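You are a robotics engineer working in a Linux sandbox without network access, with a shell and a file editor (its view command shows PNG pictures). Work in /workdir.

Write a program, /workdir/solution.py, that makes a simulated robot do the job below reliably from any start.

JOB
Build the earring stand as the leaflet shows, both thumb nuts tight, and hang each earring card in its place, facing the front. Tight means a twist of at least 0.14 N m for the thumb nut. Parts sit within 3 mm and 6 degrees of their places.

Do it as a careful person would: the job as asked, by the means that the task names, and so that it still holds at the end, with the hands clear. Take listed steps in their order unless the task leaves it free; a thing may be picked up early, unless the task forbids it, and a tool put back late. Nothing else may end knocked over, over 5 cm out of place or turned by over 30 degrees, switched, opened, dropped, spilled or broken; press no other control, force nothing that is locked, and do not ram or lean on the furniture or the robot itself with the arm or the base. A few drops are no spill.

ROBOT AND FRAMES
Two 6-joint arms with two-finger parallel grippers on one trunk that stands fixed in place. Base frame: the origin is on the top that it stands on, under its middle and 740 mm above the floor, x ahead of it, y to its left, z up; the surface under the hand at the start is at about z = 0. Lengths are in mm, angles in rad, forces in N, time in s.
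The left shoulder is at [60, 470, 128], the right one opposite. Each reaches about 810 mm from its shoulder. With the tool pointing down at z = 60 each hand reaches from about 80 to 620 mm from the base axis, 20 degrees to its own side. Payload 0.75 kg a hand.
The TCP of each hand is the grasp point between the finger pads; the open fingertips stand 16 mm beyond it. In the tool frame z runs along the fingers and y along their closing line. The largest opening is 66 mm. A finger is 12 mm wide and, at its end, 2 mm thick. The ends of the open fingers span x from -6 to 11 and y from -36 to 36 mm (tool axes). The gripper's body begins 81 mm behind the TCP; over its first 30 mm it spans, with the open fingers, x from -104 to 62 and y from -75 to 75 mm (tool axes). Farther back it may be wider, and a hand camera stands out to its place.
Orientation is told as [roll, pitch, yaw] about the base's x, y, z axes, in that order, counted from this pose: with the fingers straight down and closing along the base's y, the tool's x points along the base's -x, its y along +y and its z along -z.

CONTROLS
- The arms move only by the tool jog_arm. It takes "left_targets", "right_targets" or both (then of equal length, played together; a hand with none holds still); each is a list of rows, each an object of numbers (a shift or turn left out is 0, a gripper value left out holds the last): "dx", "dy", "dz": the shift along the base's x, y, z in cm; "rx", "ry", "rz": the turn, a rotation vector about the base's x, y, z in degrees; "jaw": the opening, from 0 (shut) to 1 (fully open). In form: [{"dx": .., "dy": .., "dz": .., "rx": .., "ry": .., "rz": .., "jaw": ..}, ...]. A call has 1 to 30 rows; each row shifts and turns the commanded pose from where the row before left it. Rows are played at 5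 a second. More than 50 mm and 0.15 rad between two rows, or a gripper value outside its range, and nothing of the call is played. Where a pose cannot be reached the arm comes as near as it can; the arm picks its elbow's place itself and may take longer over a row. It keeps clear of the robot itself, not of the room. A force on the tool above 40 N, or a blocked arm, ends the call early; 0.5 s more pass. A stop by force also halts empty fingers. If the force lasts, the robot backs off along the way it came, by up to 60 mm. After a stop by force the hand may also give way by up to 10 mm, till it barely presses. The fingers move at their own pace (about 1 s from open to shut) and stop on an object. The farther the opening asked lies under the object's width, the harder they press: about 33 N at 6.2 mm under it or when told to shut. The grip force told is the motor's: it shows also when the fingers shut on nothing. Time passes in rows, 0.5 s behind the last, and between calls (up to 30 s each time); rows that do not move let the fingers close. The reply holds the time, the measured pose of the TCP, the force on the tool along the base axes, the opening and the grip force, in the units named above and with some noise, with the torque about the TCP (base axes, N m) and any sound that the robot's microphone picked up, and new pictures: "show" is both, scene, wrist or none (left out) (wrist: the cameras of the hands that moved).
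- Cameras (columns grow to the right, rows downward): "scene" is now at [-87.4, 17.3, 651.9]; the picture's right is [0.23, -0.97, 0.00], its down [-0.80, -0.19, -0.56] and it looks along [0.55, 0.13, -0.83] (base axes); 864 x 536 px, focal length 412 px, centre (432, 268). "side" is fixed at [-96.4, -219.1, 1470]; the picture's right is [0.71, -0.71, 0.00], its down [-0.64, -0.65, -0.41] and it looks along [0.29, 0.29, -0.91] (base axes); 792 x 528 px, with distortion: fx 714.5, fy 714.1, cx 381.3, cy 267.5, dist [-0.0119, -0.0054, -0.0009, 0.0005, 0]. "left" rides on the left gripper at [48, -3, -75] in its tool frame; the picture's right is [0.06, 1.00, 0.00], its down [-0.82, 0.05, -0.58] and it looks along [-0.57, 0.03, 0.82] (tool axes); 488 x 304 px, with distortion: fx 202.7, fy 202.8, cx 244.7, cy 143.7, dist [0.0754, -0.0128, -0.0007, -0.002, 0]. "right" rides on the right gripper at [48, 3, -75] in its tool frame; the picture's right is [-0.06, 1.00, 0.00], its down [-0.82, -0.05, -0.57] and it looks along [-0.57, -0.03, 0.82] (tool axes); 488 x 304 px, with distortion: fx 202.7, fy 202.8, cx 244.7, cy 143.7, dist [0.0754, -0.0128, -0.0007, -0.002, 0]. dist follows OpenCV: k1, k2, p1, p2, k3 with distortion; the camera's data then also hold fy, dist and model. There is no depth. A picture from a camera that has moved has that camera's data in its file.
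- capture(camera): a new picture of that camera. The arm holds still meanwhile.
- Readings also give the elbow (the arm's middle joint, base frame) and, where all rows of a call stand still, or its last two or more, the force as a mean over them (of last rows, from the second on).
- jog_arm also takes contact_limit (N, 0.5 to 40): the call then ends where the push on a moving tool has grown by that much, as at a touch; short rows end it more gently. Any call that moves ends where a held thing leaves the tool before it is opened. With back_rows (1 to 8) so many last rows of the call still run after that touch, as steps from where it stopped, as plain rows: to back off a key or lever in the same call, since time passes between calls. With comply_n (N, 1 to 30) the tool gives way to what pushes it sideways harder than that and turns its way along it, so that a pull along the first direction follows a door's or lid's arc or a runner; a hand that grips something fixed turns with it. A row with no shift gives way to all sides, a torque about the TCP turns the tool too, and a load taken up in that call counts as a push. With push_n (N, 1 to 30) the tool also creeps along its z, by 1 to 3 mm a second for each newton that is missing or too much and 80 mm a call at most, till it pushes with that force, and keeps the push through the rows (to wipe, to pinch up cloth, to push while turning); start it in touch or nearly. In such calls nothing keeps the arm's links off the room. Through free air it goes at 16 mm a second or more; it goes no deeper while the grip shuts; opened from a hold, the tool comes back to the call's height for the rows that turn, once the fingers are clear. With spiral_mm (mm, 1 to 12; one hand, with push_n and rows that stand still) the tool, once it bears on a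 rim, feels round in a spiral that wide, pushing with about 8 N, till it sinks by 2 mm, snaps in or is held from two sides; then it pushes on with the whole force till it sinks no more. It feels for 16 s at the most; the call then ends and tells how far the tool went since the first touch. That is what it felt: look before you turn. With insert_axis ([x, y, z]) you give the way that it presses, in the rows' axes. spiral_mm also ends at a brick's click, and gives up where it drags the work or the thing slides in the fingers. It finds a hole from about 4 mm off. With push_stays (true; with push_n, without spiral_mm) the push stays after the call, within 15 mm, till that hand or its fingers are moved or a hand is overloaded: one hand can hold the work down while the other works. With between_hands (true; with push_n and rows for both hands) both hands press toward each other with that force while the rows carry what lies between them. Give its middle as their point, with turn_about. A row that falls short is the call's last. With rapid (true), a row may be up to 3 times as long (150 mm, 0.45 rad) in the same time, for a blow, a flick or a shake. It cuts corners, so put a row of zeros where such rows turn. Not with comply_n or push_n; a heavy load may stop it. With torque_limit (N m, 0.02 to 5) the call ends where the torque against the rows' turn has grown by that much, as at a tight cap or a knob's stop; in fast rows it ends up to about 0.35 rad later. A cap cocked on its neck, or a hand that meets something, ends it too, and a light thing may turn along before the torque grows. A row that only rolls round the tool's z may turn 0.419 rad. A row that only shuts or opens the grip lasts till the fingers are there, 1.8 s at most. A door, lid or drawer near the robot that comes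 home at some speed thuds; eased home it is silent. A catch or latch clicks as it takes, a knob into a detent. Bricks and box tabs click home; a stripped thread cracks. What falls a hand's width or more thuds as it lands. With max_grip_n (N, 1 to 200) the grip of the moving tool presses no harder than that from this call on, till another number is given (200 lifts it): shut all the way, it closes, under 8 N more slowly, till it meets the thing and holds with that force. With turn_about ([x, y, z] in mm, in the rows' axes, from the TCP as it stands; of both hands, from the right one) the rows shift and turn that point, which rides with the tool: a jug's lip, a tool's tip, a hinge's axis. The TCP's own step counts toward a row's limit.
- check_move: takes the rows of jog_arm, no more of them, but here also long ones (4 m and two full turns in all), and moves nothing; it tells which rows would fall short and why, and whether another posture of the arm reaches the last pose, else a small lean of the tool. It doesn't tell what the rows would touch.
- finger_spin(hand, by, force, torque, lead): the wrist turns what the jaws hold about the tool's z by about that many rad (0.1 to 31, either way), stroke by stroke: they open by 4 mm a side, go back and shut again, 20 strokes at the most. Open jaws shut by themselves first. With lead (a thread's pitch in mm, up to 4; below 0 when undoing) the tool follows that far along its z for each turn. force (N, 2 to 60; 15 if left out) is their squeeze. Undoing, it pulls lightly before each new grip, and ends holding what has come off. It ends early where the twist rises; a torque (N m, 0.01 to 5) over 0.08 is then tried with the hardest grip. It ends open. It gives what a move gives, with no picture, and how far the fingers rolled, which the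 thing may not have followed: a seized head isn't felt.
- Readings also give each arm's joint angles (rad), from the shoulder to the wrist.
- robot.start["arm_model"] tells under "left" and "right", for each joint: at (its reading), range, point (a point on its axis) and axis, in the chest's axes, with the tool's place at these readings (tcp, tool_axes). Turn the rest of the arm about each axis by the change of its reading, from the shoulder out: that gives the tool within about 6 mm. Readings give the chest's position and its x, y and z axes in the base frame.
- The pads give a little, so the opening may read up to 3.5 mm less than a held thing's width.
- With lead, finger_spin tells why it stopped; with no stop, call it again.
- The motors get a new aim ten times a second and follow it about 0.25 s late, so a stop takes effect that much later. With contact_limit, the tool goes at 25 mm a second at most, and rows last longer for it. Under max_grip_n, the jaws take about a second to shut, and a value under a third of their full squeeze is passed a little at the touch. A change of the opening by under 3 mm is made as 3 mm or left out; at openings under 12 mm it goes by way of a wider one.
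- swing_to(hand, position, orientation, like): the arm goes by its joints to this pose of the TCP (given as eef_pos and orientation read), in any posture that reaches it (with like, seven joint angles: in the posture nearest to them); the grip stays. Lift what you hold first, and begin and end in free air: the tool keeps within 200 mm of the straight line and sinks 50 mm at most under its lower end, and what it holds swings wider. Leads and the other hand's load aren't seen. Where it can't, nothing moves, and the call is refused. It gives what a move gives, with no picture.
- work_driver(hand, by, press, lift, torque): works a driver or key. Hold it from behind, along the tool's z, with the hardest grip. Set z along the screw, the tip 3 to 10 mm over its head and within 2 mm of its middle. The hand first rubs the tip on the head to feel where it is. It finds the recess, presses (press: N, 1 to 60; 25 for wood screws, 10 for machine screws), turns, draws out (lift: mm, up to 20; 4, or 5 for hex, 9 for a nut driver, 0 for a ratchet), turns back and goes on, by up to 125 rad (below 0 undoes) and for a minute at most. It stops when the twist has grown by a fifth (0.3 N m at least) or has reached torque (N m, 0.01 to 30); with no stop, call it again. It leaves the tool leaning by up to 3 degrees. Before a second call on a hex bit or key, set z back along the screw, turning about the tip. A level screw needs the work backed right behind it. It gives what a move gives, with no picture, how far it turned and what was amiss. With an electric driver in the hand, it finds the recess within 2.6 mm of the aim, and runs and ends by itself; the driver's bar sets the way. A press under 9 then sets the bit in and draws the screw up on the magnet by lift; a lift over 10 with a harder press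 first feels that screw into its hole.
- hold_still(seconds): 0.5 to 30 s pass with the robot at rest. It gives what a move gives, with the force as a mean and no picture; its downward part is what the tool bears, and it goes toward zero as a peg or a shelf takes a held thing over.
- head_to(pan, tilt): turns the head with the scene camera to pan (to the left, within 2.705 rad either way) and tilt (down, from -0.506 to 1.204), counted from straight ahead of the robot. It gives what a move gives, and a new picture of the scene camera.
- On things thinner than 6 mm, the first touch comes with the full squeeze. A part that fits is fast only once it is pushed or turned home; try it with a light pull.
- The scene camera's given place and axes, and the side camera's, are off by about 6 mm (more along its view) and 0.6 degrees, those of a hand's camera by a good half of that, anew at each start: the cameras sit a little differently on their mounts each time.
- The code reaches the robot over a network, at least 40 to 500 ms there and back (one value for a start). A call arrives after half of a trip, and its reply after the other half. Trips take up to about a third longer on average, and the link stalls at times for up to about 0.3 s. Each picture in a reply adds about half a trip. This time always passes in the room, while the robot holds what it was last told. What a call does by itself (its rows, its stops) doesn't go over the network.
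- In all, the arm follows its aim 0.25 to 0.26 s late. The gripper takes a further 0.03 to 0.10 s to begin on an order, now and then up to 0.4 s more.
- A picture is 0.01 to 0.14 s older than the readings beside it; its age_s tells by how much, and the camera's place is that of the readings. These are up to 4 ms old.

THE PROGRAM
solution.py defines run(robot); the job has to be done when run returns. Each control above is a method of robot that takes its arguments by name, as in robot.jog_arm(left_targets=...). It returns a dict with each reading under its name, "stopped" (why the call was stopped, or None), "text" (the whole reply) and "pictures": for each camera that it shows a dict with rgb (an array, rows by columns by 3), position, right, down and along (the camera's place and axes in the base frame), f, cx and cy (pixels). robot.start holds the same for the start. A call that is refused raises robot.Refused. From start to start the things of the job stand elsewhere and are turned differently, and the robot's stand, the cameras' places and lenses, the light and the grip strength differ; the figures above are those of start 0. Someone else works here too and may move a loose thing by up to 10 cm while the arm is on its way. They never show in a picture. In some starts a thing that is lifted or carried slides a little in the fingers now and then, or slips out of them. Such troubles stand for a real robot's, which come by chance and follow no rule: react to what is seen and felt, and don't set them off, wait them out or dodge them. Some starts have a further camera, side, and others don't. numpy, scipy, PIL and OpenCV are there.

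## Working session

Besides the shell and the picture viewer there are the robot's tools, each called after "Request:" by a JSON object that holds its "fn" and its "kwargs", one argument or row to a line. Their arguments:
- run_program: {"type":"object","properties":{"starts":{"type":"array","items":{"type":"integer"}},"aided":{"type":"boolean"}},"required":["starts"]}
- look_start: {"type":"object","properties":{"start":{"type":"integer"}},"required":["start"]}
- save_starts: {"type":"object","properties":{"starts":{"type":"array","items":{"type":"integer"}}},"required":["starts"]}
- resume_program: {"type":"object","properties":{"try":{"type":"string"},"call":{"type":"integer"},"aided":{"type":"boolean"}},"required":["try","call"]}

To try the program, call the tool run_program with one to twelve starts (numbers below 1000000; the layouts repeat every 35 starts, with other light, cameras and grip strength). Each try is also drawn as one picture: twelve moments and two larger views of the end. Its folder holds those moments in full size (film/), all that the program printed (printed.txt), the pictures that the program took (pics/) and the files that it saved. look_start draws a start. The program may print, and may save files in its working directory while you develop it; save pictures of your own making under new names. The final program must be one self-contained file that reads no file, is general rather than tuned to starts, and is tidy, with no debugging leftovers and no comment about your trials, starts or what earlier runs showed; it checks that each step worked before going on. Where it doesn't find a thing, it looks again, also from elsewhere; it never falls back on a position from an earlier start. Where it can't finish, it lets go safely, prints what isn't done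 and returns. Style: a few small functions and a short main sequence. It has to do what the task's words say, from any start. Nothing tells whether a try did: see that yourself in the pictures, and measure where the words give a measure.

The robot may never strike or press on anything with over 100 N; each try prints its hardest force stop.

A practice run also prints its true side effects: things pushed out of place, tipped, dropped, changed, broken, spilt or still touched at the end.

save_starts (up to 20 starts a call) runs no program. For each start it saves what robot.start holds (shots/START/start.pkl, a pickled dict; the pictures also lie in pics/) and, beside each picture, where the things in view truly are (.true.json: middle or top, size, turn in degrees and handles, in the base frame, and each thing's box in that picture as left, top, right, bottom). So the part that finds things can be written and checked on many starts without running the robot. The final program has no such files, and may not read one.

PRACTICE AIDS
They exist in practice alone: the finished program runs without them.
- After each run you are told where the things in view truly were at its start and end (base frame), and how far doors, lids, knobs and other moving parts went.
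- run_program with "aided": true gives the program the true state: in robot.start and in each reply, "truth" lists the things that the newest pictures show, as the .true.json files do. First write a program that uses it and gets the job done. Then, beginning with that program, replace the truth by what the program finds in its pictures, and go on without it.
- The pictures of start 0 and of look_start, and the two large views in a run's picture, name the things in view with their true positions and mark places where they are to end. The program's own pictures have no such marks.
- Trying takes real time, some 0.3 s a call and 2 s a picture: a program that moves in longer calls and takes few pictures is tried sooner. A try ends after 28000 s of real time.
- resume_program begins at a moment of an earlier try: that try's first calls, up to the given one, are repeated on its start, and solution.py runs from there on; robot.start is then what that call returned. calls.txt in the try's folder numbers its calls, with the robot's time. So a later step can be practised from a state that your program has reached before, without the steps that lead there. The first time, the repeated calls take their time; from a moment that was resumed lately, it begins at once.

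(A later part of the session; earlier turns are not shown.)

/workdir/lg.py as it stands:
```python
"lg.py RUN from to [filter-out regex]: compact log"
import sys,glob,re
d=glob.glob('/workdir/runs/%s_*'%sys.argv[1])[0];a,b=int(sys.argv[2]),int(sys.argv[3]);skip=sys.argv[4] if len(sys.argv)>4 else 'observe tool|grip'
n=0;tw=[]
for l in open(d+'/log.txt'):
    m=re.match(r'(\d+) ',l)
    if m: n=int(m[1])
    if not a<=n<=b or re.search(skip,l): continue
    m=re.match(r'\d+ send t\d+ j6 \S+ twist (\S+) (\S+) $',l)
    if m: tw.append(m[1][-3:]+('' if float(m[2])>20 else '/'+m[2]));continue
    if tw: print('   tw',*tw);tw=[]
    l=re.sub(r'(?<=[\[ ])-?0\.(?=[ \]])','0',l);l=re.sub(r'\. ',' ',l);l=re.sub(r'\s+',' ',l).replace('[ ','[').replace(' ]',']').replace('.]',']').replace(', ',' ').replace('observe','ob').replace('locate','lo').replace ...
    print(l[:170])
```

```bash
cd /workdir && python lg.py 021 0 100; tail -1 runs/021*/log.txt
```

```text
1 r t2 r8 [330 -451 241] err [-0.3 -1.2 0.8] [0.2 -0.1 0] F [2.4 -0.6 1.1] w 65.9 
2 t6 r13 [201 640 270] err [0.9 -0.3 0.5] [0.1 -0.1 0] F [1.5 1.0 0.6] w 65.9 
4 t27 r18 [324 213 162] err [-2 -0.3 -3.6] [0.2 0.3 0.2] F [-0.9 1.7 -1.1] w 65.9 
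5 ob stand 0.94 [14.4 2.6 -0.6] [2.2 -2.7 2.8] 
5 ob rack 0.81 [1.5 -2.3 -0.1] [0 -0.1 0.7] 
5 ob tray 0.82 [1.8 -3.6 -0.1] [0.4 0 0.2] 
6 t30 r9 [329 206 167] err [0 1.1 -0.2] [-0.1 0.2 -0.6] F [-1.4 1.4 -1.1] w 35.1 
7 ob stand 0.91 [-0.4 1.5 0.5] [0.1 0 0.2] 
7 ob rack 0.72 [0.1 -0.1 0.1] [-0.2 -0.2 0.2] 
8 t35 r20 [338 242 165] err [0 -0.9 -1.3] [0.1 0.2 0.2] F [1.3 -0.9 0.8] w 65.9 
9 ob stand 0.95 [-0.3 -0.1 0.6] [0 0.2 -0.1] 
9 ob tray 0.78 [0.5 -0.4 -0.1] [0 0.2 0] 
10 t39 r9 [330 478 105] err [-0.3 -0.6 -0.9] [0.1 0.2 -0.2] F [0.3 -0.5 0.6] w 32.0 
11 ob rack 0.75 [-2 4.9 1] [-0.2 -0.2 0.1] 
11 lo side rack True 0.67/157 [0.1 0 0.1 0.1 0 -0.1] 
12 t41 r5 [324 477 73] err [-0.6 0.6 -0.6] [-0.1 0.4 0.2] F [0.5 1.3 1.3] w 32.0 
14 t44 r4 [325 477 98] err [0.4 0.1 0.1] [0.1 -0.1 0] F [-0.3 0.5 -1.4] w 5.1 
15 t48 r14 [305 157 103] err [1.3 -0.8 1.3] [-0.1 -0.1 -0.1] F [-1.5 1.9 -0.9] w 5.1 
16 ob stand 0.66 [-0.1 1 -0.6] [0.1 0 0.1] 
16 lo side tool True 0.69/166 [-0.5 -0.4 0.2 -0.1 0.6 0.4] 
17 t50 r3 [315 140 96] err [0.5 0.3 -0.1] [0 0.1 -0.2] F [-1.1 2.7 0.3] w 5.1 
18 t51 r4 [315 141 86] err [0.2 0.9 0.3] [-0.1 -0.1 -0.2] F [0.7 0.5 -0.1] w 5.1 
19 t53 r3 [315 141 79] err [0.5 0.8 -0.1] [0 -0.1 -0.1] F [0.5 -0.4 0.1] w 5.1 
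20 t54 r3 [315 141 74] err [0.1 0.8 1.8] [-0.1 -0.2 -0.2] F [-0.5 0.6 7.2] w 5.1 
21 t55 r1 [314 141 75] err [-0.3 0.9 0.7] [0.1 0 -0.1] F [0.1 0.6 -1.3] w 5.1 
23 t58 r5 [315 141 104] err [-0.6 0.6 -1.5] [-0.1 0.1 -0.1] F [-0.3 -0.4 -1.3] w 24.2 
24 t62 r13 [322 514 105] err [-0.6 0.1 -0.7] [0 -0.1 -0.1] F [1.1 -0.3 1.0] w 32.0 
25 ob rack 0.78 [-0.3 -0.5 -0.1] [-0.2 -0.1 0] 
25 lo side rack True 0.72/186 [-0.3 0 0.1 0.1 0.2 0.1] 
26 t64 r5 [323 514 74] err [-0.2 -0.1 -0.3] [-0.2 0.1 -0.1] F [0.3 0.6 1.0] w 32.0 
28 t67 r4 [324 514 99] err [0.5 -0.5 0.6] [0 0 0] F [-0.2 0.0 -1.4] w 5.1 
29 t70 r11 [302 289 101] err [-0.3 0.1 -1.1] [0.1 0.2 -0.1] F [0.0 -0.2 0.1] w 5.1 
30 ob stand 0.82 [0.3 0.3 0.5] [0.1 0 0.1] 
30 lo side tool True 0.72/166 [-0.1 -0.5 -0.2 -0.1 0.2 0.1] 
31 t72 r3 [313 307 95] err [-0.5 0.1 -0.3] [0.3 0.2 0.1] F [0.3 -1.4 -0.5] w 5.1 
32 t74 r4 [313 307 85] err [-0.6 0.1 -0.3] [0.3 0.3 0.1] F [0.1 0.7 -0.2] w 5.1 
33 t75 r3 [313 307 78] err [-0.3 -0.1 0.3] [0.1 0.1 0.3] F [0.7 -1.2 1.2] w 5.1 
34 t77 r3 [313 307 74] err [-0.2 0.1 2.6] [0 -0.2 0.4] F [-2.0 0.3 9.9] w 5.1 
35 t78 r1 [314 307 74] err [0.1 0 1.3] [0 0 0.4] F [-1.3 0.1 -2.0] w 5.1 
37 t81 r5 [315 308 106] err [0.6 0.7 0.7] [0.2 0 0.2] F [0.4 -1.2 -2.2] w 24.2 
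38 t85 r15 [267 -34 65] err [1.2 0.7 3.2] [-0.2 0 0] F [-0.8 3.8 -0.8] w 40.2 
39 ob stand 0.00 [0 0 0] [0 0 0] 
39 ob tray 0.98 [0.4 -0.7 -0.1] [0 0 -0.1] 
39 lo nut table True 0.61/25 [2.5 2.9 0.1 0 0 0] 
40 t86 r2 [269 -30 38] err [0.4 1.6 -0.4] [0.1 0 -0.1] F [-0.9 1.7 0.1] w 40.2 
41 lo nut table True 0.69/29 [0 0 0.2 0 0 0] 
42 t88 r2 [270 -32 25] err [1.1 0.1 1.9] [-0.1 0.1 -0.1] F [-0.3 -0.4 1.1] w 40.2 
43 t89 r1 [270 -32 24] err [1.1 -0.3 0.7] [-0.1 0.1 -0.1] F [0.2 -0.7 0.3] w 40.2 
44 t90 r1 [268 -31 21] err [-1 0.5 -2] [0.1 -0.2 0.3] F [1.3 -3.2 0.0] w 40.2 
46 t93 r4 [267 -30 41] err [-0.4 1.2 -5.7] [0.7 0.2 0] F [0.0 -1.2 -1.0] w 20.7 
47 t97 r15 [268 134 63] err [0.4 0.8 -3] [0.4 0.2 -0.1] F [-0.5 -1.6 0.4] w 20.7 
48 ob stand 0.67 [1.4 -1.5 0.6] [0.5 0.1 0.1] 
48 lo nut tool True 0.75/24 [-0.8 -0.5 0.3 0.3 -0.4 0] 
49 t99 r2 [278 141 57] err [0.1 0.3 0.1] [0.1 -0.1 0.2] F [0.6 0.0 1.3] w 20.7 
50 t100 r5 [278 141 49] err [0.1 -0.1 2.4] [0 -0.1 0.2] F [-0.1 0.8 8.5] w 20.7 
51 t104 r14 [278 141 49] err [-0.2 -1.4 2] [-0.4 -0.3 0.2] F [2.0 -3.2 -1.4] w 20.7 
54 t110 r14 [278 141 47] err [0.4 0.4 0.7] [0 0.1 0.4] F [-1.0 1.8 0.0] w 32.4 
55 ob stand 0.66 [0.6 0.5 -0.6] [-0.1 0.1 0.1] 
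55 lo nut stand True 0.67/33 [0.2 0.3 1 0 0 0] 
56 t111 r1 [278 141 47] err [0.8 -0.2 0] [0.1 0.1 0.1] F [1.7 -1.9 -0.8] w 32.4 
   tw .05 .00 .07 .05 .04 .05 .08 .04
75 t158 r14 [278 142 47] err [0.4 0.6 -0.2] [0.1 -0.4 0] F [1.1 -2.1 -0.8] w 32.4 
76 ob stand 0.63 [0.6 1.1 0.1] [0 -0.1 0.3] 
76 lo nut stand True 0.72/33 [-0.1 0.2 -1.2 0 0 0] 
77 t159 r1 [277 142 47] err [0.8 0 -0.1] [-0.1 -0.2 0.1] F [0.5 -1.7 -0.9] w 32.4 
   tw .01 .05 .07 .02 .01 .07 .04 .05
96 t206 r14 [278 141 48] err [1.1 -1 0.6] [-0.2 -0.4 0] F [1.3 0.6 -0.2] w 32.4 
97 ob stand 0.65 [0.4 1.4 0.1] [-0.1 0 0.3] 
97 lo nut stand True 0.72/32 [-0.2 0.1 -1.3 0 0 0] 
98 t208 r1 [274 143 47] err [-0.7 0.6 -0.2] [-0.1 -0.2 0.1] F [1.4 -1.3 -0.7] w 32.4 
lag [ 0.69 -1.04  1.25] [-0.11  0.15  0.44  1.29  0.48  0.23  0.51  0.48  0.1   0.13  0.3 ]
```

```bash
cd /workdir && python lg.py 021 101 272 'observe tool|grip| l t|locate nut table' | head -50; echo; python lg.py 021 273 358 'observe tool|grip'
```

```text
   tw .07 .06 .05 .00 .05 .04 .05 .04
118 ob stand 0.64 [0.7 1.8 0] [-0.1 0 0.4] 
118 lo nut stand True 0.73/32 [-0.2 0 -1.3 0 0 0] 
   tw .03 .08
127 send t273 j6 -125 twist -0.16 20.3 stopped in row 4 (left hand): the torque grew by the amount asked; the comm 
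130 ob stand 0.70 [0.1 0.1 0.1] [0 0 0] 
130 lo nut stand True 0.72/33 [-0.1 0 -0.3 0 0 0] 
   tw .10 .11 .13 .13 .15 .20 .20 .22 .25 .29
146 ob stand 0.80 [-0.2 -0.3 0.9] [0.1 0.1 0] 
148 ob stand 0.60 [-0.1 2 -3] [0.4 0.1 -0.5] 
148 ob tray 0.82 [0.8 -1.6 1.5] [0 -0.1 0.2] 
156 ob stand 0.65 [1.9 -2.3 -0.2] [0 0.1 0.5] 
156 lo nut tool True 0.78/23 [0 0.5 0.3 -0.4 -0.1 0] 
163 ob stand 0.60 [-0.3 0.3 -0.3] [0.2 0 -0.1] 
163 lo nut stand True 0.76/31 [0.1 0.1 1 0 0 0] 
   tw .06 .00 .03 .02 .04 .03 .06 .04
184 ob stand 0.62 [1.6 0.8 0.5] [0.1 -0.1 0.3] 
184 lo nut stand True 0.73/33 [0 0 -0.7 0 0 0] 
   tw .03 .07 .03 .01 .09 .07 .03 .08
205 ob stand 0.62 [0.9 0.9 0.3] [0 -0.1 0.2] 
205 lo nut stand True 0.74/33 [-0.1 -0.1 -0.9 0 0 0] 
   tw .04 .07 .05 .05 .05 .08 .08 .09
226 ob stand 0.60 [1.3 -0.1 0] [0 0 0.3] 
226 lo nut stand True 0.79/33 [0 0 -0.9 0 0 0] 
   tw .05 .06 .06 .10 .05 .01 .09 .08
249 ob stand 0.62 [1.9 -0.4 0] [0 0 0.3] 
249 lo nut stand True 0.79/33 [-0.1 -0.1 -1.1 0 0 0] 
   tw .03
255 send t536 j6 -149 twist -0.16 20.7 stopped in row 5 (left hand): the torque grew by the amount asked; the comm 
258 ob stand 0.65 [1.7 0.6 0.2] [0 -0.1 0] 
258 lo nut stand True 0.72/32 [-0.1 -0.1 -0.4 0 0 0] 
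   tw .11 .15 .16 .19 .22 .24 .27 .27
272 ob stand 0.72 [1.3 0.8 -0.4] [0.2 0.1 0] 

273 t562 r26 [305 366 73] err [-1.5 -1.2 0.5] [-0.2 0 0] F [0.3 -0.7 0.8] w 14.4 
274 ob rack 0.80 [0.6 -0.5 -0.3] [-0.1 -0.3 0.1] 
274 lo rail rack True 0.81/136 [0 -0.4 0 -1.5 0 -0.1] 
275 t564 r2 [308 368 63] err [-0.4 1.6 -0.7] [-0.2 0.2 0] F [0.2 0.1 1.2] w 14.4 
276 t565 r1 [310 366 63] err [1.2 0 -0.6] [0 0.1 0.2] F [0.4 1.2 -1.3] w 14.4 
277 t566 r2 [309 366 51] err [-0.3 0.4 -0.6] [0 0.2 0] F [0.1 0.8 0.4] w 14.4 
279 t569 r3 [309 367 70] err [0.8 0 -0.3] [-0.1 -0.3 0] F [0.5 0.2 -1.7] w 2.0 
280 t573 r18 [322 284 117] err [0.6 -0.8 -0.3] [0.2 -0.2 0.2] F [-0.4 -0.4 1.4] w 2.0 
281 ob stand 0.70 [1.1 1.7 -0.1] [0.1 0 -0.3] 
281 lo rail tool True 0.60/106 [0.3 -0.1 -0.2 -1.6 -0.2 0.4] 
[[84.6 -2.7 24.3] [-85.4 -3.2 26.3]] 
282 t575 r2 [321 284 107] err [0.1 -0.3 -1.3] [0.2 -0.2 -0.2] F [-0.5 -0.6 1.4] w 2.0 
283 t578 r15 [321 284 96] err [0.6 0 0.9] [-0.1 0.1 0.4] F [-1.5 1.8 0.8] w 2.0 
284 ob stand 0.67 [-0.1 0.3 0] [0 0 0.1] 
284 lo rail tool True 0.69/104 [-0.1 -0.2 0.3 -0.1 0.3 0.2] 
[[85.0 -0.4 2.7] [-84.9 -2.4 3.9]] 
286 t582 r4 [321 283 121] err [-0.4 0.5 1] [0 0 0] F [0.2 0.8 -0.4] w 13.7 
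287 ob stand 0.67 [0.1 -0.2 0.2] [0 0 -0.1] 
288 t587 r15 [307 391 72] err [0.7 0.2 -0.8] [0 -0.1 0.1] F [0.9 -0.7 1.7] w 13.7 
289 ob rack 0.79 [1.3 -0.2 -0.1] [-0.2 -0.2 0.3] 
289 lo rail rack True 0.77/141 [0 -0.1 0 -0.5 0 0] 
290 t588 r2 [307 392 62] err [-0.1 0.7 -0.9] [-0.1 0.1 0.1] F [0.9 -0.1 0.7] w 13.7 
291 t589 r2 [306 391 50] err [-0.9 0.3 -0.9] [0 0.1 0.1] F [0.4 0.6 0.6] w 13.7 
293 t592 r3 [305 392 71] err [-0.2 -0.3 0.9] [-0.2 -0.3 0.1] F [-1.2 -0.4 -1.7] w 2.0 
294 t597 r17 [358 284 145] err [-0.2 0.6 0.2] [-0.2 -0.1 0.2] F [0.4 -0.7 1.0] w 2.0 
295 ob stand 0.61 [-0.2 0.6 0] [0 0.1 -0.2] 
295 lo rail tool True 0.62/96 [0.3 0.1 0.1 -0.6 0.1 0.4] 
[[87.0 -0.7 24.3] [-83.0 -1.6 28.5]] 
296 t598 r2 [358 281 136] err [0 -0.8 -0.1] [0 0 0] F [0.6 -0.6 0.3] w 2.0 
297 t602 r16 [358 282 123] err [0.5 0.4 0.8] [-0.3 -0.1 -0.1] F [-2.5 0.8 -0.2] w 2.0 
298 ob stand 0.54 [0.2 0.1 -0.2] [0 0 0] 
298 lo rail tool True 0.68/97 [-0.2 -0.3 -0.1 -0.9 -0.2 0] 
[[85.0 -1.1 2.7] [-85.0 -0.8 2.9]] 
300 t605 r4 [359 281 147] err [0.6 -0.4 -0.6] [0 0 0] F [1.5 0.1 -1.3] w 13.7 
301 ob stand 0.68 [-0.4 -0.3 0.7] [0.2 0 0] 
302 t610 r15 [305 415 73] err [0.4 -1.2 0.5] [0 0.1 -0.3] F [0.5 0.7 1.0] w 13.7 
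303 ob rack 0.75 [0.6 -0.8 -0.1] [-0.2 -0.2 0.1] 
303 lo rail rack True 0.80/142 [-0.2 -0.4 0 -1.8 0 -0.1] 
304 t612 r2 [306 415 62] err [0.3 -0.5 -0.6] [-0.3 0 0.3] F [0.7 -0.2 1.4] w 13.7 
305 t613 r2 [306 415 51] err [0 -0.5 0.1] [-0.3 0 0.3] F [1.1 0.1 0.9] w 13.7 
307 t616 r3 [306 415 71] err [0.4 -0.7 1.2] [0 -0.1 0.1] F [-0.4 0.0 -0.7] w 2.0 
308 t620 r18 [395 281 174] err [-0.2 1.1 0.6] [0 0 0.1] F [0.6 -0.5 0.0] w 2.0 
309 ob stand 0.63 [-0.5 0.1 -0.1] [0.1 0 0] 
309 lo rail tool True 0.59/107 [0.7 0.8 -0.1 -1.2 0.1 0.3] 
[[88.0 0.6 24.5] [-82.0 -0.3 28.3]] 
310 t622 r2 [396 279 166] err [0.4 1 0.8] [0 -0.2 -0.2] F [-1.8 0.9 -0.7] w 2.0 
311 t623 r1 [397 279 165] err [1.5 0.4 0.4] [0 -0.2 -0.2] F [-1.0 1.3 -0.8] w 2.0 
312 t624 r1 [396 279 165] err [0.2 0.3 0.5] [0.1 0.1 0.2] F [0.9 -0.9 0.2] w 2.0 
313 t628 r16 [396 278 152] err [0.3 0.3 0.4] [-0.1 0.2 0.1] F [-2.1 1.6 -1.2] w 2.0 
314 ob stand 0.58 [-0.1 -0.3 0.2] [0 0 0] 
314 lo rail tool True 0.64/105 [0 -0.2 0.1 -0.3 0.1 0.1] 
[[85.4 -0.0 2.5] [-84.6 -0.3 3.3]] 
316 t631 r4 [396 278 176] err [0.1 0.2 -0.5] [0 -0.1 0] F [0.0 -0.5 -1.7] w 13.7 
317 ob stand 0.67 [-0.1 0 0.7] [0 0.1 0.1] 
318 t636 r13 [303 441 98] err [0.4 0.1 -0.1] [-0.1 0.2 -0.2] F [0.1 -1.0 0.2] w 13.7 
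319 ob rack 0.74 [-0.2 -0.7 0.1] [0 -0.2 0] 
319 lo sign rack True 0.83/121 [-0.1 -0.3 0 -0.6 0 0] 
320 t638 r2 [305 439 88] err [0.8 -0.1 -0.7] [-0.2 0.1 0] F [0.1 -0.5 1.4] w 13.7 
321 t639 r2 [304 439 76] err [0 -0.7 -0.5] [-0.2 0.1 0] F [0.9 0.7 1.2] w 13.7 
323 t642 r3 [304 438 97] err [-0.1 -1.5 1.2] [-0.1 -0.3 0.1] F [-0.3 -0.7 -1.6] w 2.0 
324 t647 r15 [422 278 227] err [1.1 -0.6 0.3] [0 0.1 0.5] F [0.6 -0.8 0.2] w 2.0 
325 ob stand 0.65 [0.4 0.1 -1.8] [-0.1 0.2 0.1] 
325 lo sign tool True 0.60/124 [0.1 -0.1 -0.4 2.3 -0.4 0.1] 
[[84.9 -1.1 22.8] [-85.0 -3.0 24.5]] 
326 t648 r2 [420 278 218] err [0.9 -0.3 -0.7] [0 0 -0.1] F [2.9 -0.8 0.9] w 2.0 
327 t652 r16 [419 278 207] err [0.1 0.7 1.7] [-0.3 -0.3 -0.1] F [-2.2 2.5 0.1] w 2.0 
328 ob stand 0.61 [-0.2 0.3 0.3] [0.1 0.1 0.1] 
328 lo sign tool True 0.61/120 [-0.2 0.4 1.5 0 1 -0.4] 
[[85.4 -1.1 4.4] [-84.6 0.5 8.2]] 
329 t654 r3 [418 278 227] err [-0.2 0.1 -0.2] [-0.2 0.1 0] F [-0.5 0.1 -1.5] w 2.0 
330 ob stand 0.66 [-0.1 -0.1 -0.9] [-0.1 0.1 0] 
330 lo sign tool True 0.64/124 [-0.2 -0.1 0.6 0.1 0.3 0.2] 
[[84.8 0.8 23.0] [-85.2 0.1 28.6]] 
331 t655 r2 [419 279 218] err [0 0.9 -0.4] [0.1 -0.2 0.2] F [1.1 -0.1 1.1] w 2.0 
332 t659 r16 [419 277 206] err [0.2 0.5 1.8] [-0.3 -0.5 -0.1] F [-1.7 1.7 -1.1] w 2.0 
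333 ob stand 0.61 [0.1 0.2 -0.4] [-0.1 0 0] 
333 lo sign tool True 0.61/124 [-0.5 0.1 2.1 0 1.5 -0.1] 
[[84.4 -0.9 3.6] [-85.5 -0.3 8.8]] 
334 t661 r3 [419 277 229] err [0.6 0 1.8] [-0.2 -0.3 0.4] F [0.2 1.3 -1.7] w 2.0 
335 ob stand 0.68 [-0.3 0 -0.7] [0 0 -0.1] 
335 lo sign tool True 0.63/129 [0.5 0 -1.1 -0.1 -1.2 0] 
[[85.4 -0.7 26.0] [-84.6 -1.7 27.4]] 
336 t663 r2 [419 276 218] err [0.5 -1.3 0.3] [-0.1 -0.1 -0.1] F [1.4 -1.3 1.8] w 2.0 
337 t664 r1 [419 277 218] err [0.4 -0.3 -0.6] [0 0.2 -0.1] F [3.3 -1.5 0.3] w 2.0 
338 t668 r16 [419 277 206] err [0.3 0.4 1.9] [0 -0.5 0.1] F [-1.7 2.2 -1.6] w 2.0 
339 ob stand 0.61 [0 0 -0.6] [-0.2 0.1 0.1] 
339 lo sign tool True 0.64/126 [-0.6 0.2 1.8 -0.1 1.6 -0.2] 
[[84.7 -0.7 3.3] [-85.3 -0.5 7.9]] 
340 t670 r4 [418 277 227] err [-0.6 -0.6 -0.3] [-0.2 0 0.1] F [-1.7 2.1 -1.5] w 2.0 
341 ob stand 0.68 [-0.1 0 -0.2] [0 0 0] 
341 lo sign tool True 0.66/132 [0.2 -0.1 0 0 -0.2 0.1] 
[[84.4 0.6 24.0] [-85.6 0.0 28.2]] 
342 t671 r2 [418 277 218] err [-0.4 -0.4 -0.2] [-0.1 0 0.2] F [0.2 -0.9 1.2] w 2.0 
343 t675 r16 [418 276 208] err [-0.6 -0.5 4.2] [-0.5 -0.4 -0.3] F [-2.9 0.7 1.7] w 2.0 
344 ob stand 0.64 [-0.3 -0.3 0.3] [0 0.1 0] 
344 lo sign tool True 0.56/131 [-0.4 -0.1 0.3 0.3 0.2 0.4] 
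[[83.9 0.6 6.8] [-86.0 0.3 8.6]] 
345 t677 r3 [419 277 227] err [0.6 -0.2 1] [0 0 0.3] F [0.7 -0.8 -1.4] w 2.0 
346 ob stand 0.67 [0.1 -0.2 -0.3] [0 0 0] 
346 lo sign tool True 0.61/132 [-1.4 0.3 1.4 -0.2 1.5 -0.5] 
[[83.2 -0.8 24.1] [-86.5 -0.1 32.5]] 
347 t678 r2 [420 278 219] err [0.5 0.4 1.6] [-0.2 -0.1 -0.3] F [0.1 0.0 -0.4] w 2.0 
348 t683 r17 [419 276 206] err [0 -0.1 2.3] [-0.3 -0.5 -0.2] F [-1.7 1.2 0.6] w 2.0 
349 ob stand 0.63 [0 0.1 -0.6] [-0.1 0.1 -0.1] 
349 lo sign tool True 0.59/132 [0.2 -0.1 0.5 0.1 0.2 0.1] 
[[84.8 -0.6 4.1] [-85.2 -0.2 5.6]] 
350 t684 r4 [419 278 225] err [0.1 1 -1.2] [0 0 -0.2] F [-0.4 -0.3 -1.5] w 2.0 
351 ob stand 0.69 [-0.3 -0.4 -1] [0 0 0] 
351 lo sign tool True 0.65/135 [-0.2 0 0 -0.2 0.3 0] 
[[86.1 0.2 21.6] [-83.9 0.8 26.6]] 
352 t686 r1 [419 278 220] err [-0.3 1.3 1.7] [-0.2 -0.1 0.3] F [-0.2 -1.1 1.7] w 2.0 
353 t687 r1 [420 277 220] err [0.3 0.2 1.3] [-0.2 -0.2 -0.1] F [-1.8 0.8 -0.7] w 2.0 
354 t691 r17 [419 276 205] err [-0.1 0.1 0.9] [-0.4 -0.4 0] F [-1.4 2.3 -1.5] w 2.0 
355 ob stand 0.64 [0.1 0.3 -0.4] [-0.1 0.1 0] 
355 lo sign tool True 0.61/132 [-0.2 0 0.6 0 0.4 -0.1] 
[[84.4 -0.6 2.8] [-85.6 -0.4 5.0]] 
357 t694 r4 [418 276 230] err [-0.2 0.1 -0.2] [0 0 0.1] F [0.8 -0.1 -0.5] w 13.7 
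358 ob stand 0.68 [0 -0.2 0.6] [0.1 0 0.1] 
lag [0.69 -1.04 1.25] [-0.11 0.15 0.44 1.29 0.48 0.23 0.51 0.48 0.1 0.13 0.3] 
```

```bash
cd /workdir && ls && wc -l src/*
```

```text
__pycache__
basefits.pkl
batch.py
cal0.py
cal1.py
cal2.py
cal3.py
cal4.py
cal5.py
cal6.py
dev.py
devcell.py
devrun.py
exlib.py
exp.py
fr1.py
fr2.py
fr3.py
fr4.py
fr5.py
fr6.py
gather.py
geo.py
lay.py
layouts.pkl
lg.py
mont.py
obs0.pkl
ov.py
pics
rackfit.pkl
runs
shots
simlay.py
solution.py
src
start0
t1.py
t10.py
t11.py
t2.py
t3.py
t4.py
t5.py
t6.py
t7.py
t8.py
t9.py
v
zoom.py
  107 src/a_geom.py
   83 src/b_parts.py
  185 src/c_view.py
   71 src/c_wsearch.py
  170 src/d_arm.py
   77 src/e_world.py
  161 src/f_cell.py
   78 src/g_survey.py
   51 src/h_sides.py
   92 src/i_nuts.py
   62 src/j_bars.py
 1137 total
```

```bash
cd /workdir && cat src/a_geom.py src/b_parts.py
```

```text
import cv2
import numpy as np
from numpy.linalg import inv, norm
from scipy.spatial import cKDTree
from scipy.spatial.transform import Rotation


# ---------------------------------------------------------------- poses (4x4, mm)

def pose(at=(0, 0, 0), rpy=(0, 0, 0)):
    m = np.eye(4)
    m[:3, :3] = Rotation.from_euler("xyz", rpy, degrees=True).as_matrix()
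    m[:3, 3] = at
    return m


def from_vec(v):
    m = np.eye(4)
    m[:3, :3] = Rotation.from_rotvec(v[3:]).as_matrix()
    m[:3, 3] = v[:3]
    return m


def to_vec(m):
    return np.r_[m[:3, 3], Rotation.from_matrix(m[:3, :3]).as_rotvec()]


def place(m, points):
    return np.asarray(points, float) @ m[:3, :3].T + m[:3, 3]


def adjoint(m):
    """Carries a small motion (shift, turn) from the frame m into its parent frame."""
    r = m[:3, :3]
    return np.block([[r, np.cross(m[:3, 3], r.T).T], [np.zeros((3, 3)), r]])


def spread(mm, deg):
    """Covariance of a small motion with these standard deviations."""
    return np.diag(np.r_[np.broadcast_to(mm, 3), np.radians(np.broadcast_to(deg, 3))] ** 2)


def moved(cov, m):
    return adjoint(m) @ cov @ adjoint(m).T


def unit(v):
    return v / np.maximum(norm(v, axis=-1, keepdims=True), 1e-9)


# ---------------------------------------------------------------- shapes

class Shape:
    """Flat faces (corners, normal, colour) and edges (two ends, the normals of both sides)."""

    def __init__(self, faces=(), edges=()):
        self.faces, self.edges = list(faces), list(edges)

    def __add__(self, other):
        return Shape(self.faces + other.faces, self.edges + other.edges)

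    def at(self, m):
        r = m[:3, :3]
        return Shape([(place(m, p), r @ n, c) for p, n, c in self.faces],
                     [np.r_[place(m, e[:2]), e[2:] @ r.T] for e in self.edges])


def loft(lower, upper, colour):
    """The solid between two flat outlines with matching corners."""
    a, b = np.array(lower, float), np.array(upper, float)
    up = unit(np.cross(a, np.roll(a, -1, 0)).sum(0))
    if up @ (b - a).sum(0) < 0:
        a, b, up = a[::-1], b[::-1], -up
    a2, b2 = np.roll(a, -1, 0), np.roll(b, -1, 0)
    out = unit(np.cross(b2 - a, b - a2))
    faces, edges = [(a, -up, colour), (b, up, colour)], []
    for i, n in enumerate(out):
        faces.append((np.array([a[i], a2[i], b2[i], b[i]]), n, colour))
        edges += [np.array([a[i], a2[i], n, -up]), np.array([b[i], b2[i], n, up]),
                  np.array([a[i], b[i], n, out[i - 1]])]
    return Shape(faces, edges)


def plate(outline, axis, lo, hi, colour):
    return loft(np.insert(np.array(outline, float), axis, lo, 1),
                np.insert(np.array(outline, float), axis, hi, 1), colour)


def rectangle(x0, x1, y0, y1):
    return [(x0, y0), (x1, y0), (x1, y1), (x0, y1)]


def circle(x, y, r, n=16):
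    t = np.arange(n) * 2 * np.pi / n
    return np.c_[x + r * np.cos(t), y + r * np.sin(t)]


def box(x0, x1, y0, y1, z0, z1, colour):
    return plate(rectangle(x0, x1, y0, y1), 2, z0, z1, colour)


def patch(outline, z, colour):
    """A hole or mark in a level face."""
    p, up = np.insert(np.array(outline, float), 2, z + 0.05, 1), np.array([0, 0, 1.])
    return Shape([(p, up, colour)], [np.array([a, b, up, 0 * up]) for a, b in zip(p, np.roll(p, -1, 0))])


# ---------------------------------------------------------------- the parts (mm)
# Stand frame: x to the right and y to the back as seen from the front, z up from the table.

NEAR = 12
TABLE, WALNUT, BIRCH, STEEL = (200, 170, 110), (100, 72, 62), (200, 165, 105), (150, 150, 150)
HOLE, RUBBER, MASK, BRASS = (30, 22, 18), (35, 35, 35), (4, 4, 4), (200, 160, 50)
SHADE, PAPER = (90, 68, 40), (235, 235, 235)
CARD_COLOURS = {"black": (35, 35, 40), "cream": (200, 195, 165), "teal": (20, 135, 140), "pink": (215, 130, 165)}
TOP, SIDE_X, STUD_Y, STUD_TOP, FOOT = 16, 85, -72, 33, 8
NOTCHES = [(-24, 62), (14, 90), (52, 118), (78, 146)]  # (y, height) on a side: three rails, the sign


def notch(at, level, half, depth, chamfer):
    c = np.sign(depth) * chamfer
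    return [(at - half - chamfer, level), (at - half, level + c), (at - half, level + depth),
            (at + half, level + depth), (at + half, level + c), (at + half + chamfer, level)]


def base_shape():
    shape = box(-104, 104, -90, 90, 0, TOP, WALNUT)
    for x in (-SIDE_X, SIDE_X):
        shape += patch(rectangle(x - 3.45, x + 3.45, 23.5, 64.5), TOP, HOLE)
        shape += plate(circle(x, STUD_Y, 2.55), 2, TOP, STUD_TOP, STEEL)
    return shape


def side_shape():
    outline = [(-56, 0)]
    for y, z in NOTCHES:
        outline += [(y - 12 if z < 140 else 68, z), *notch(y, z, 1.87, -8, 0.8), (min(y + 12, 87), z)]
    outline += [(87, 0), (64, 0), (64, -10), (24, -10), (24, 0)]
    return (plate(outline, 0, -3, 3, BIRCH) + box(-11, 11, -83, -50, 0, FOOT, BIRCH)
            + patch(circle(0, STUD_Y, 3), FOOT, HOLE))


def bar_shape(height, colour):
    outline = [(-98, 0), *notch(-SIDE_X, 0, 3.5, 6, 2.3), *notch(SIDE_X, 0, 3.5, 6, 2.3), (98, 0)]
    return plate(outline + [(98, height), (-98, height)], 1, -1.5, 1.5, colour)


def rack_shape():
    shape = box(-56, 128, -108, 92, 0, 16, BIRCH)
    for y in (-66, 50):
        for x0, x1 in ((26, 34), (38, 60), (64, 86), (90, 112), (116, 124)):
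            shape += box(x0, x1, y - 4, y + 4, 16, 29.5, BIRCH)
    return shape


def card_shape(colour):
    """The origin is under the middle of the hook, where the rail's top comes."""
    outline = [(-3.95, -48.4), (-2.35, -48.4), (-2.35, 0), (2.35, 0), (2.35, -6), (4.2, -10), (5.2, -9.5),
               (3.95, -6), (3.95, 1.6), (-3.95, 1.6)]
    return plate(outline, 0, -18, 18, CARD_COLOURS[colour])


def tray_shape():
    shape = box(-78, 78, -80, 80, 0, 18, BIRCH)
    for y in (-56, 0, 56):
        shape += patch(rectangle(-78, 78, y - 2.4, y + 2.4), 18, SHADE)
    return shape


def fingers(width, colour=MASK):
    """Both fingers in the tool frame: all of them as a mask, or their tapered ends to be fitted."""
    rings = [(-0.9, 9.1, 0.07, 1.3, 15.3), (-17.4, 18.7, 4.7, 22.4, -32), (-26, 27, 7, 28, -56), (-22, 22, 5, 28, -80)]
    shape = Shape()
    for sign in (-1, 1):
        ends = [[(x, sign * (y + width / 2), r[4]) for x, y in rectangle(*r[:4])] for r in rings]
        for lower, upper in zip(ends, ends[1:] if colour == MASK else ends[1:2]):
            shape += loft(lower, upper, colour)
    shape.edges = [e for e in shape.edges if e[:2, 2].max() > 0
                   and not any(p[0] > 15 and abs(p[1]) < width / 2 + 10 for p in e[:2])]
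    return shape


BASE, SIDE, RACK = base_shape(), side_shape(), rack_shape()
TRAY, CARDS = tray_shape(), {colour: card_shape(colour) for colour in CARD_COLOURS}
NUT_FAR = plate(circle(0, 0, 10.5, 24), 2, 3.5, 12, BRASS) + patch(circle(0, 0, 2.75), 12, HOLE)
NUT = Shape(NUT_FAR.faces) + patch(circle(0, 0, 10.25, 24), 13.2, SHADE) + patch(circle(0, 0, 2.9), 13.3, HOLE)
LEAFLET = box(-205, 205, 0, 1.5, 0, 310, PAPER).at(pose(rpy=(-33, 0, 0)))
RAIL, SIGN = bar_shape(20, BIRCH), bar_shape(46, WALNUT)
```

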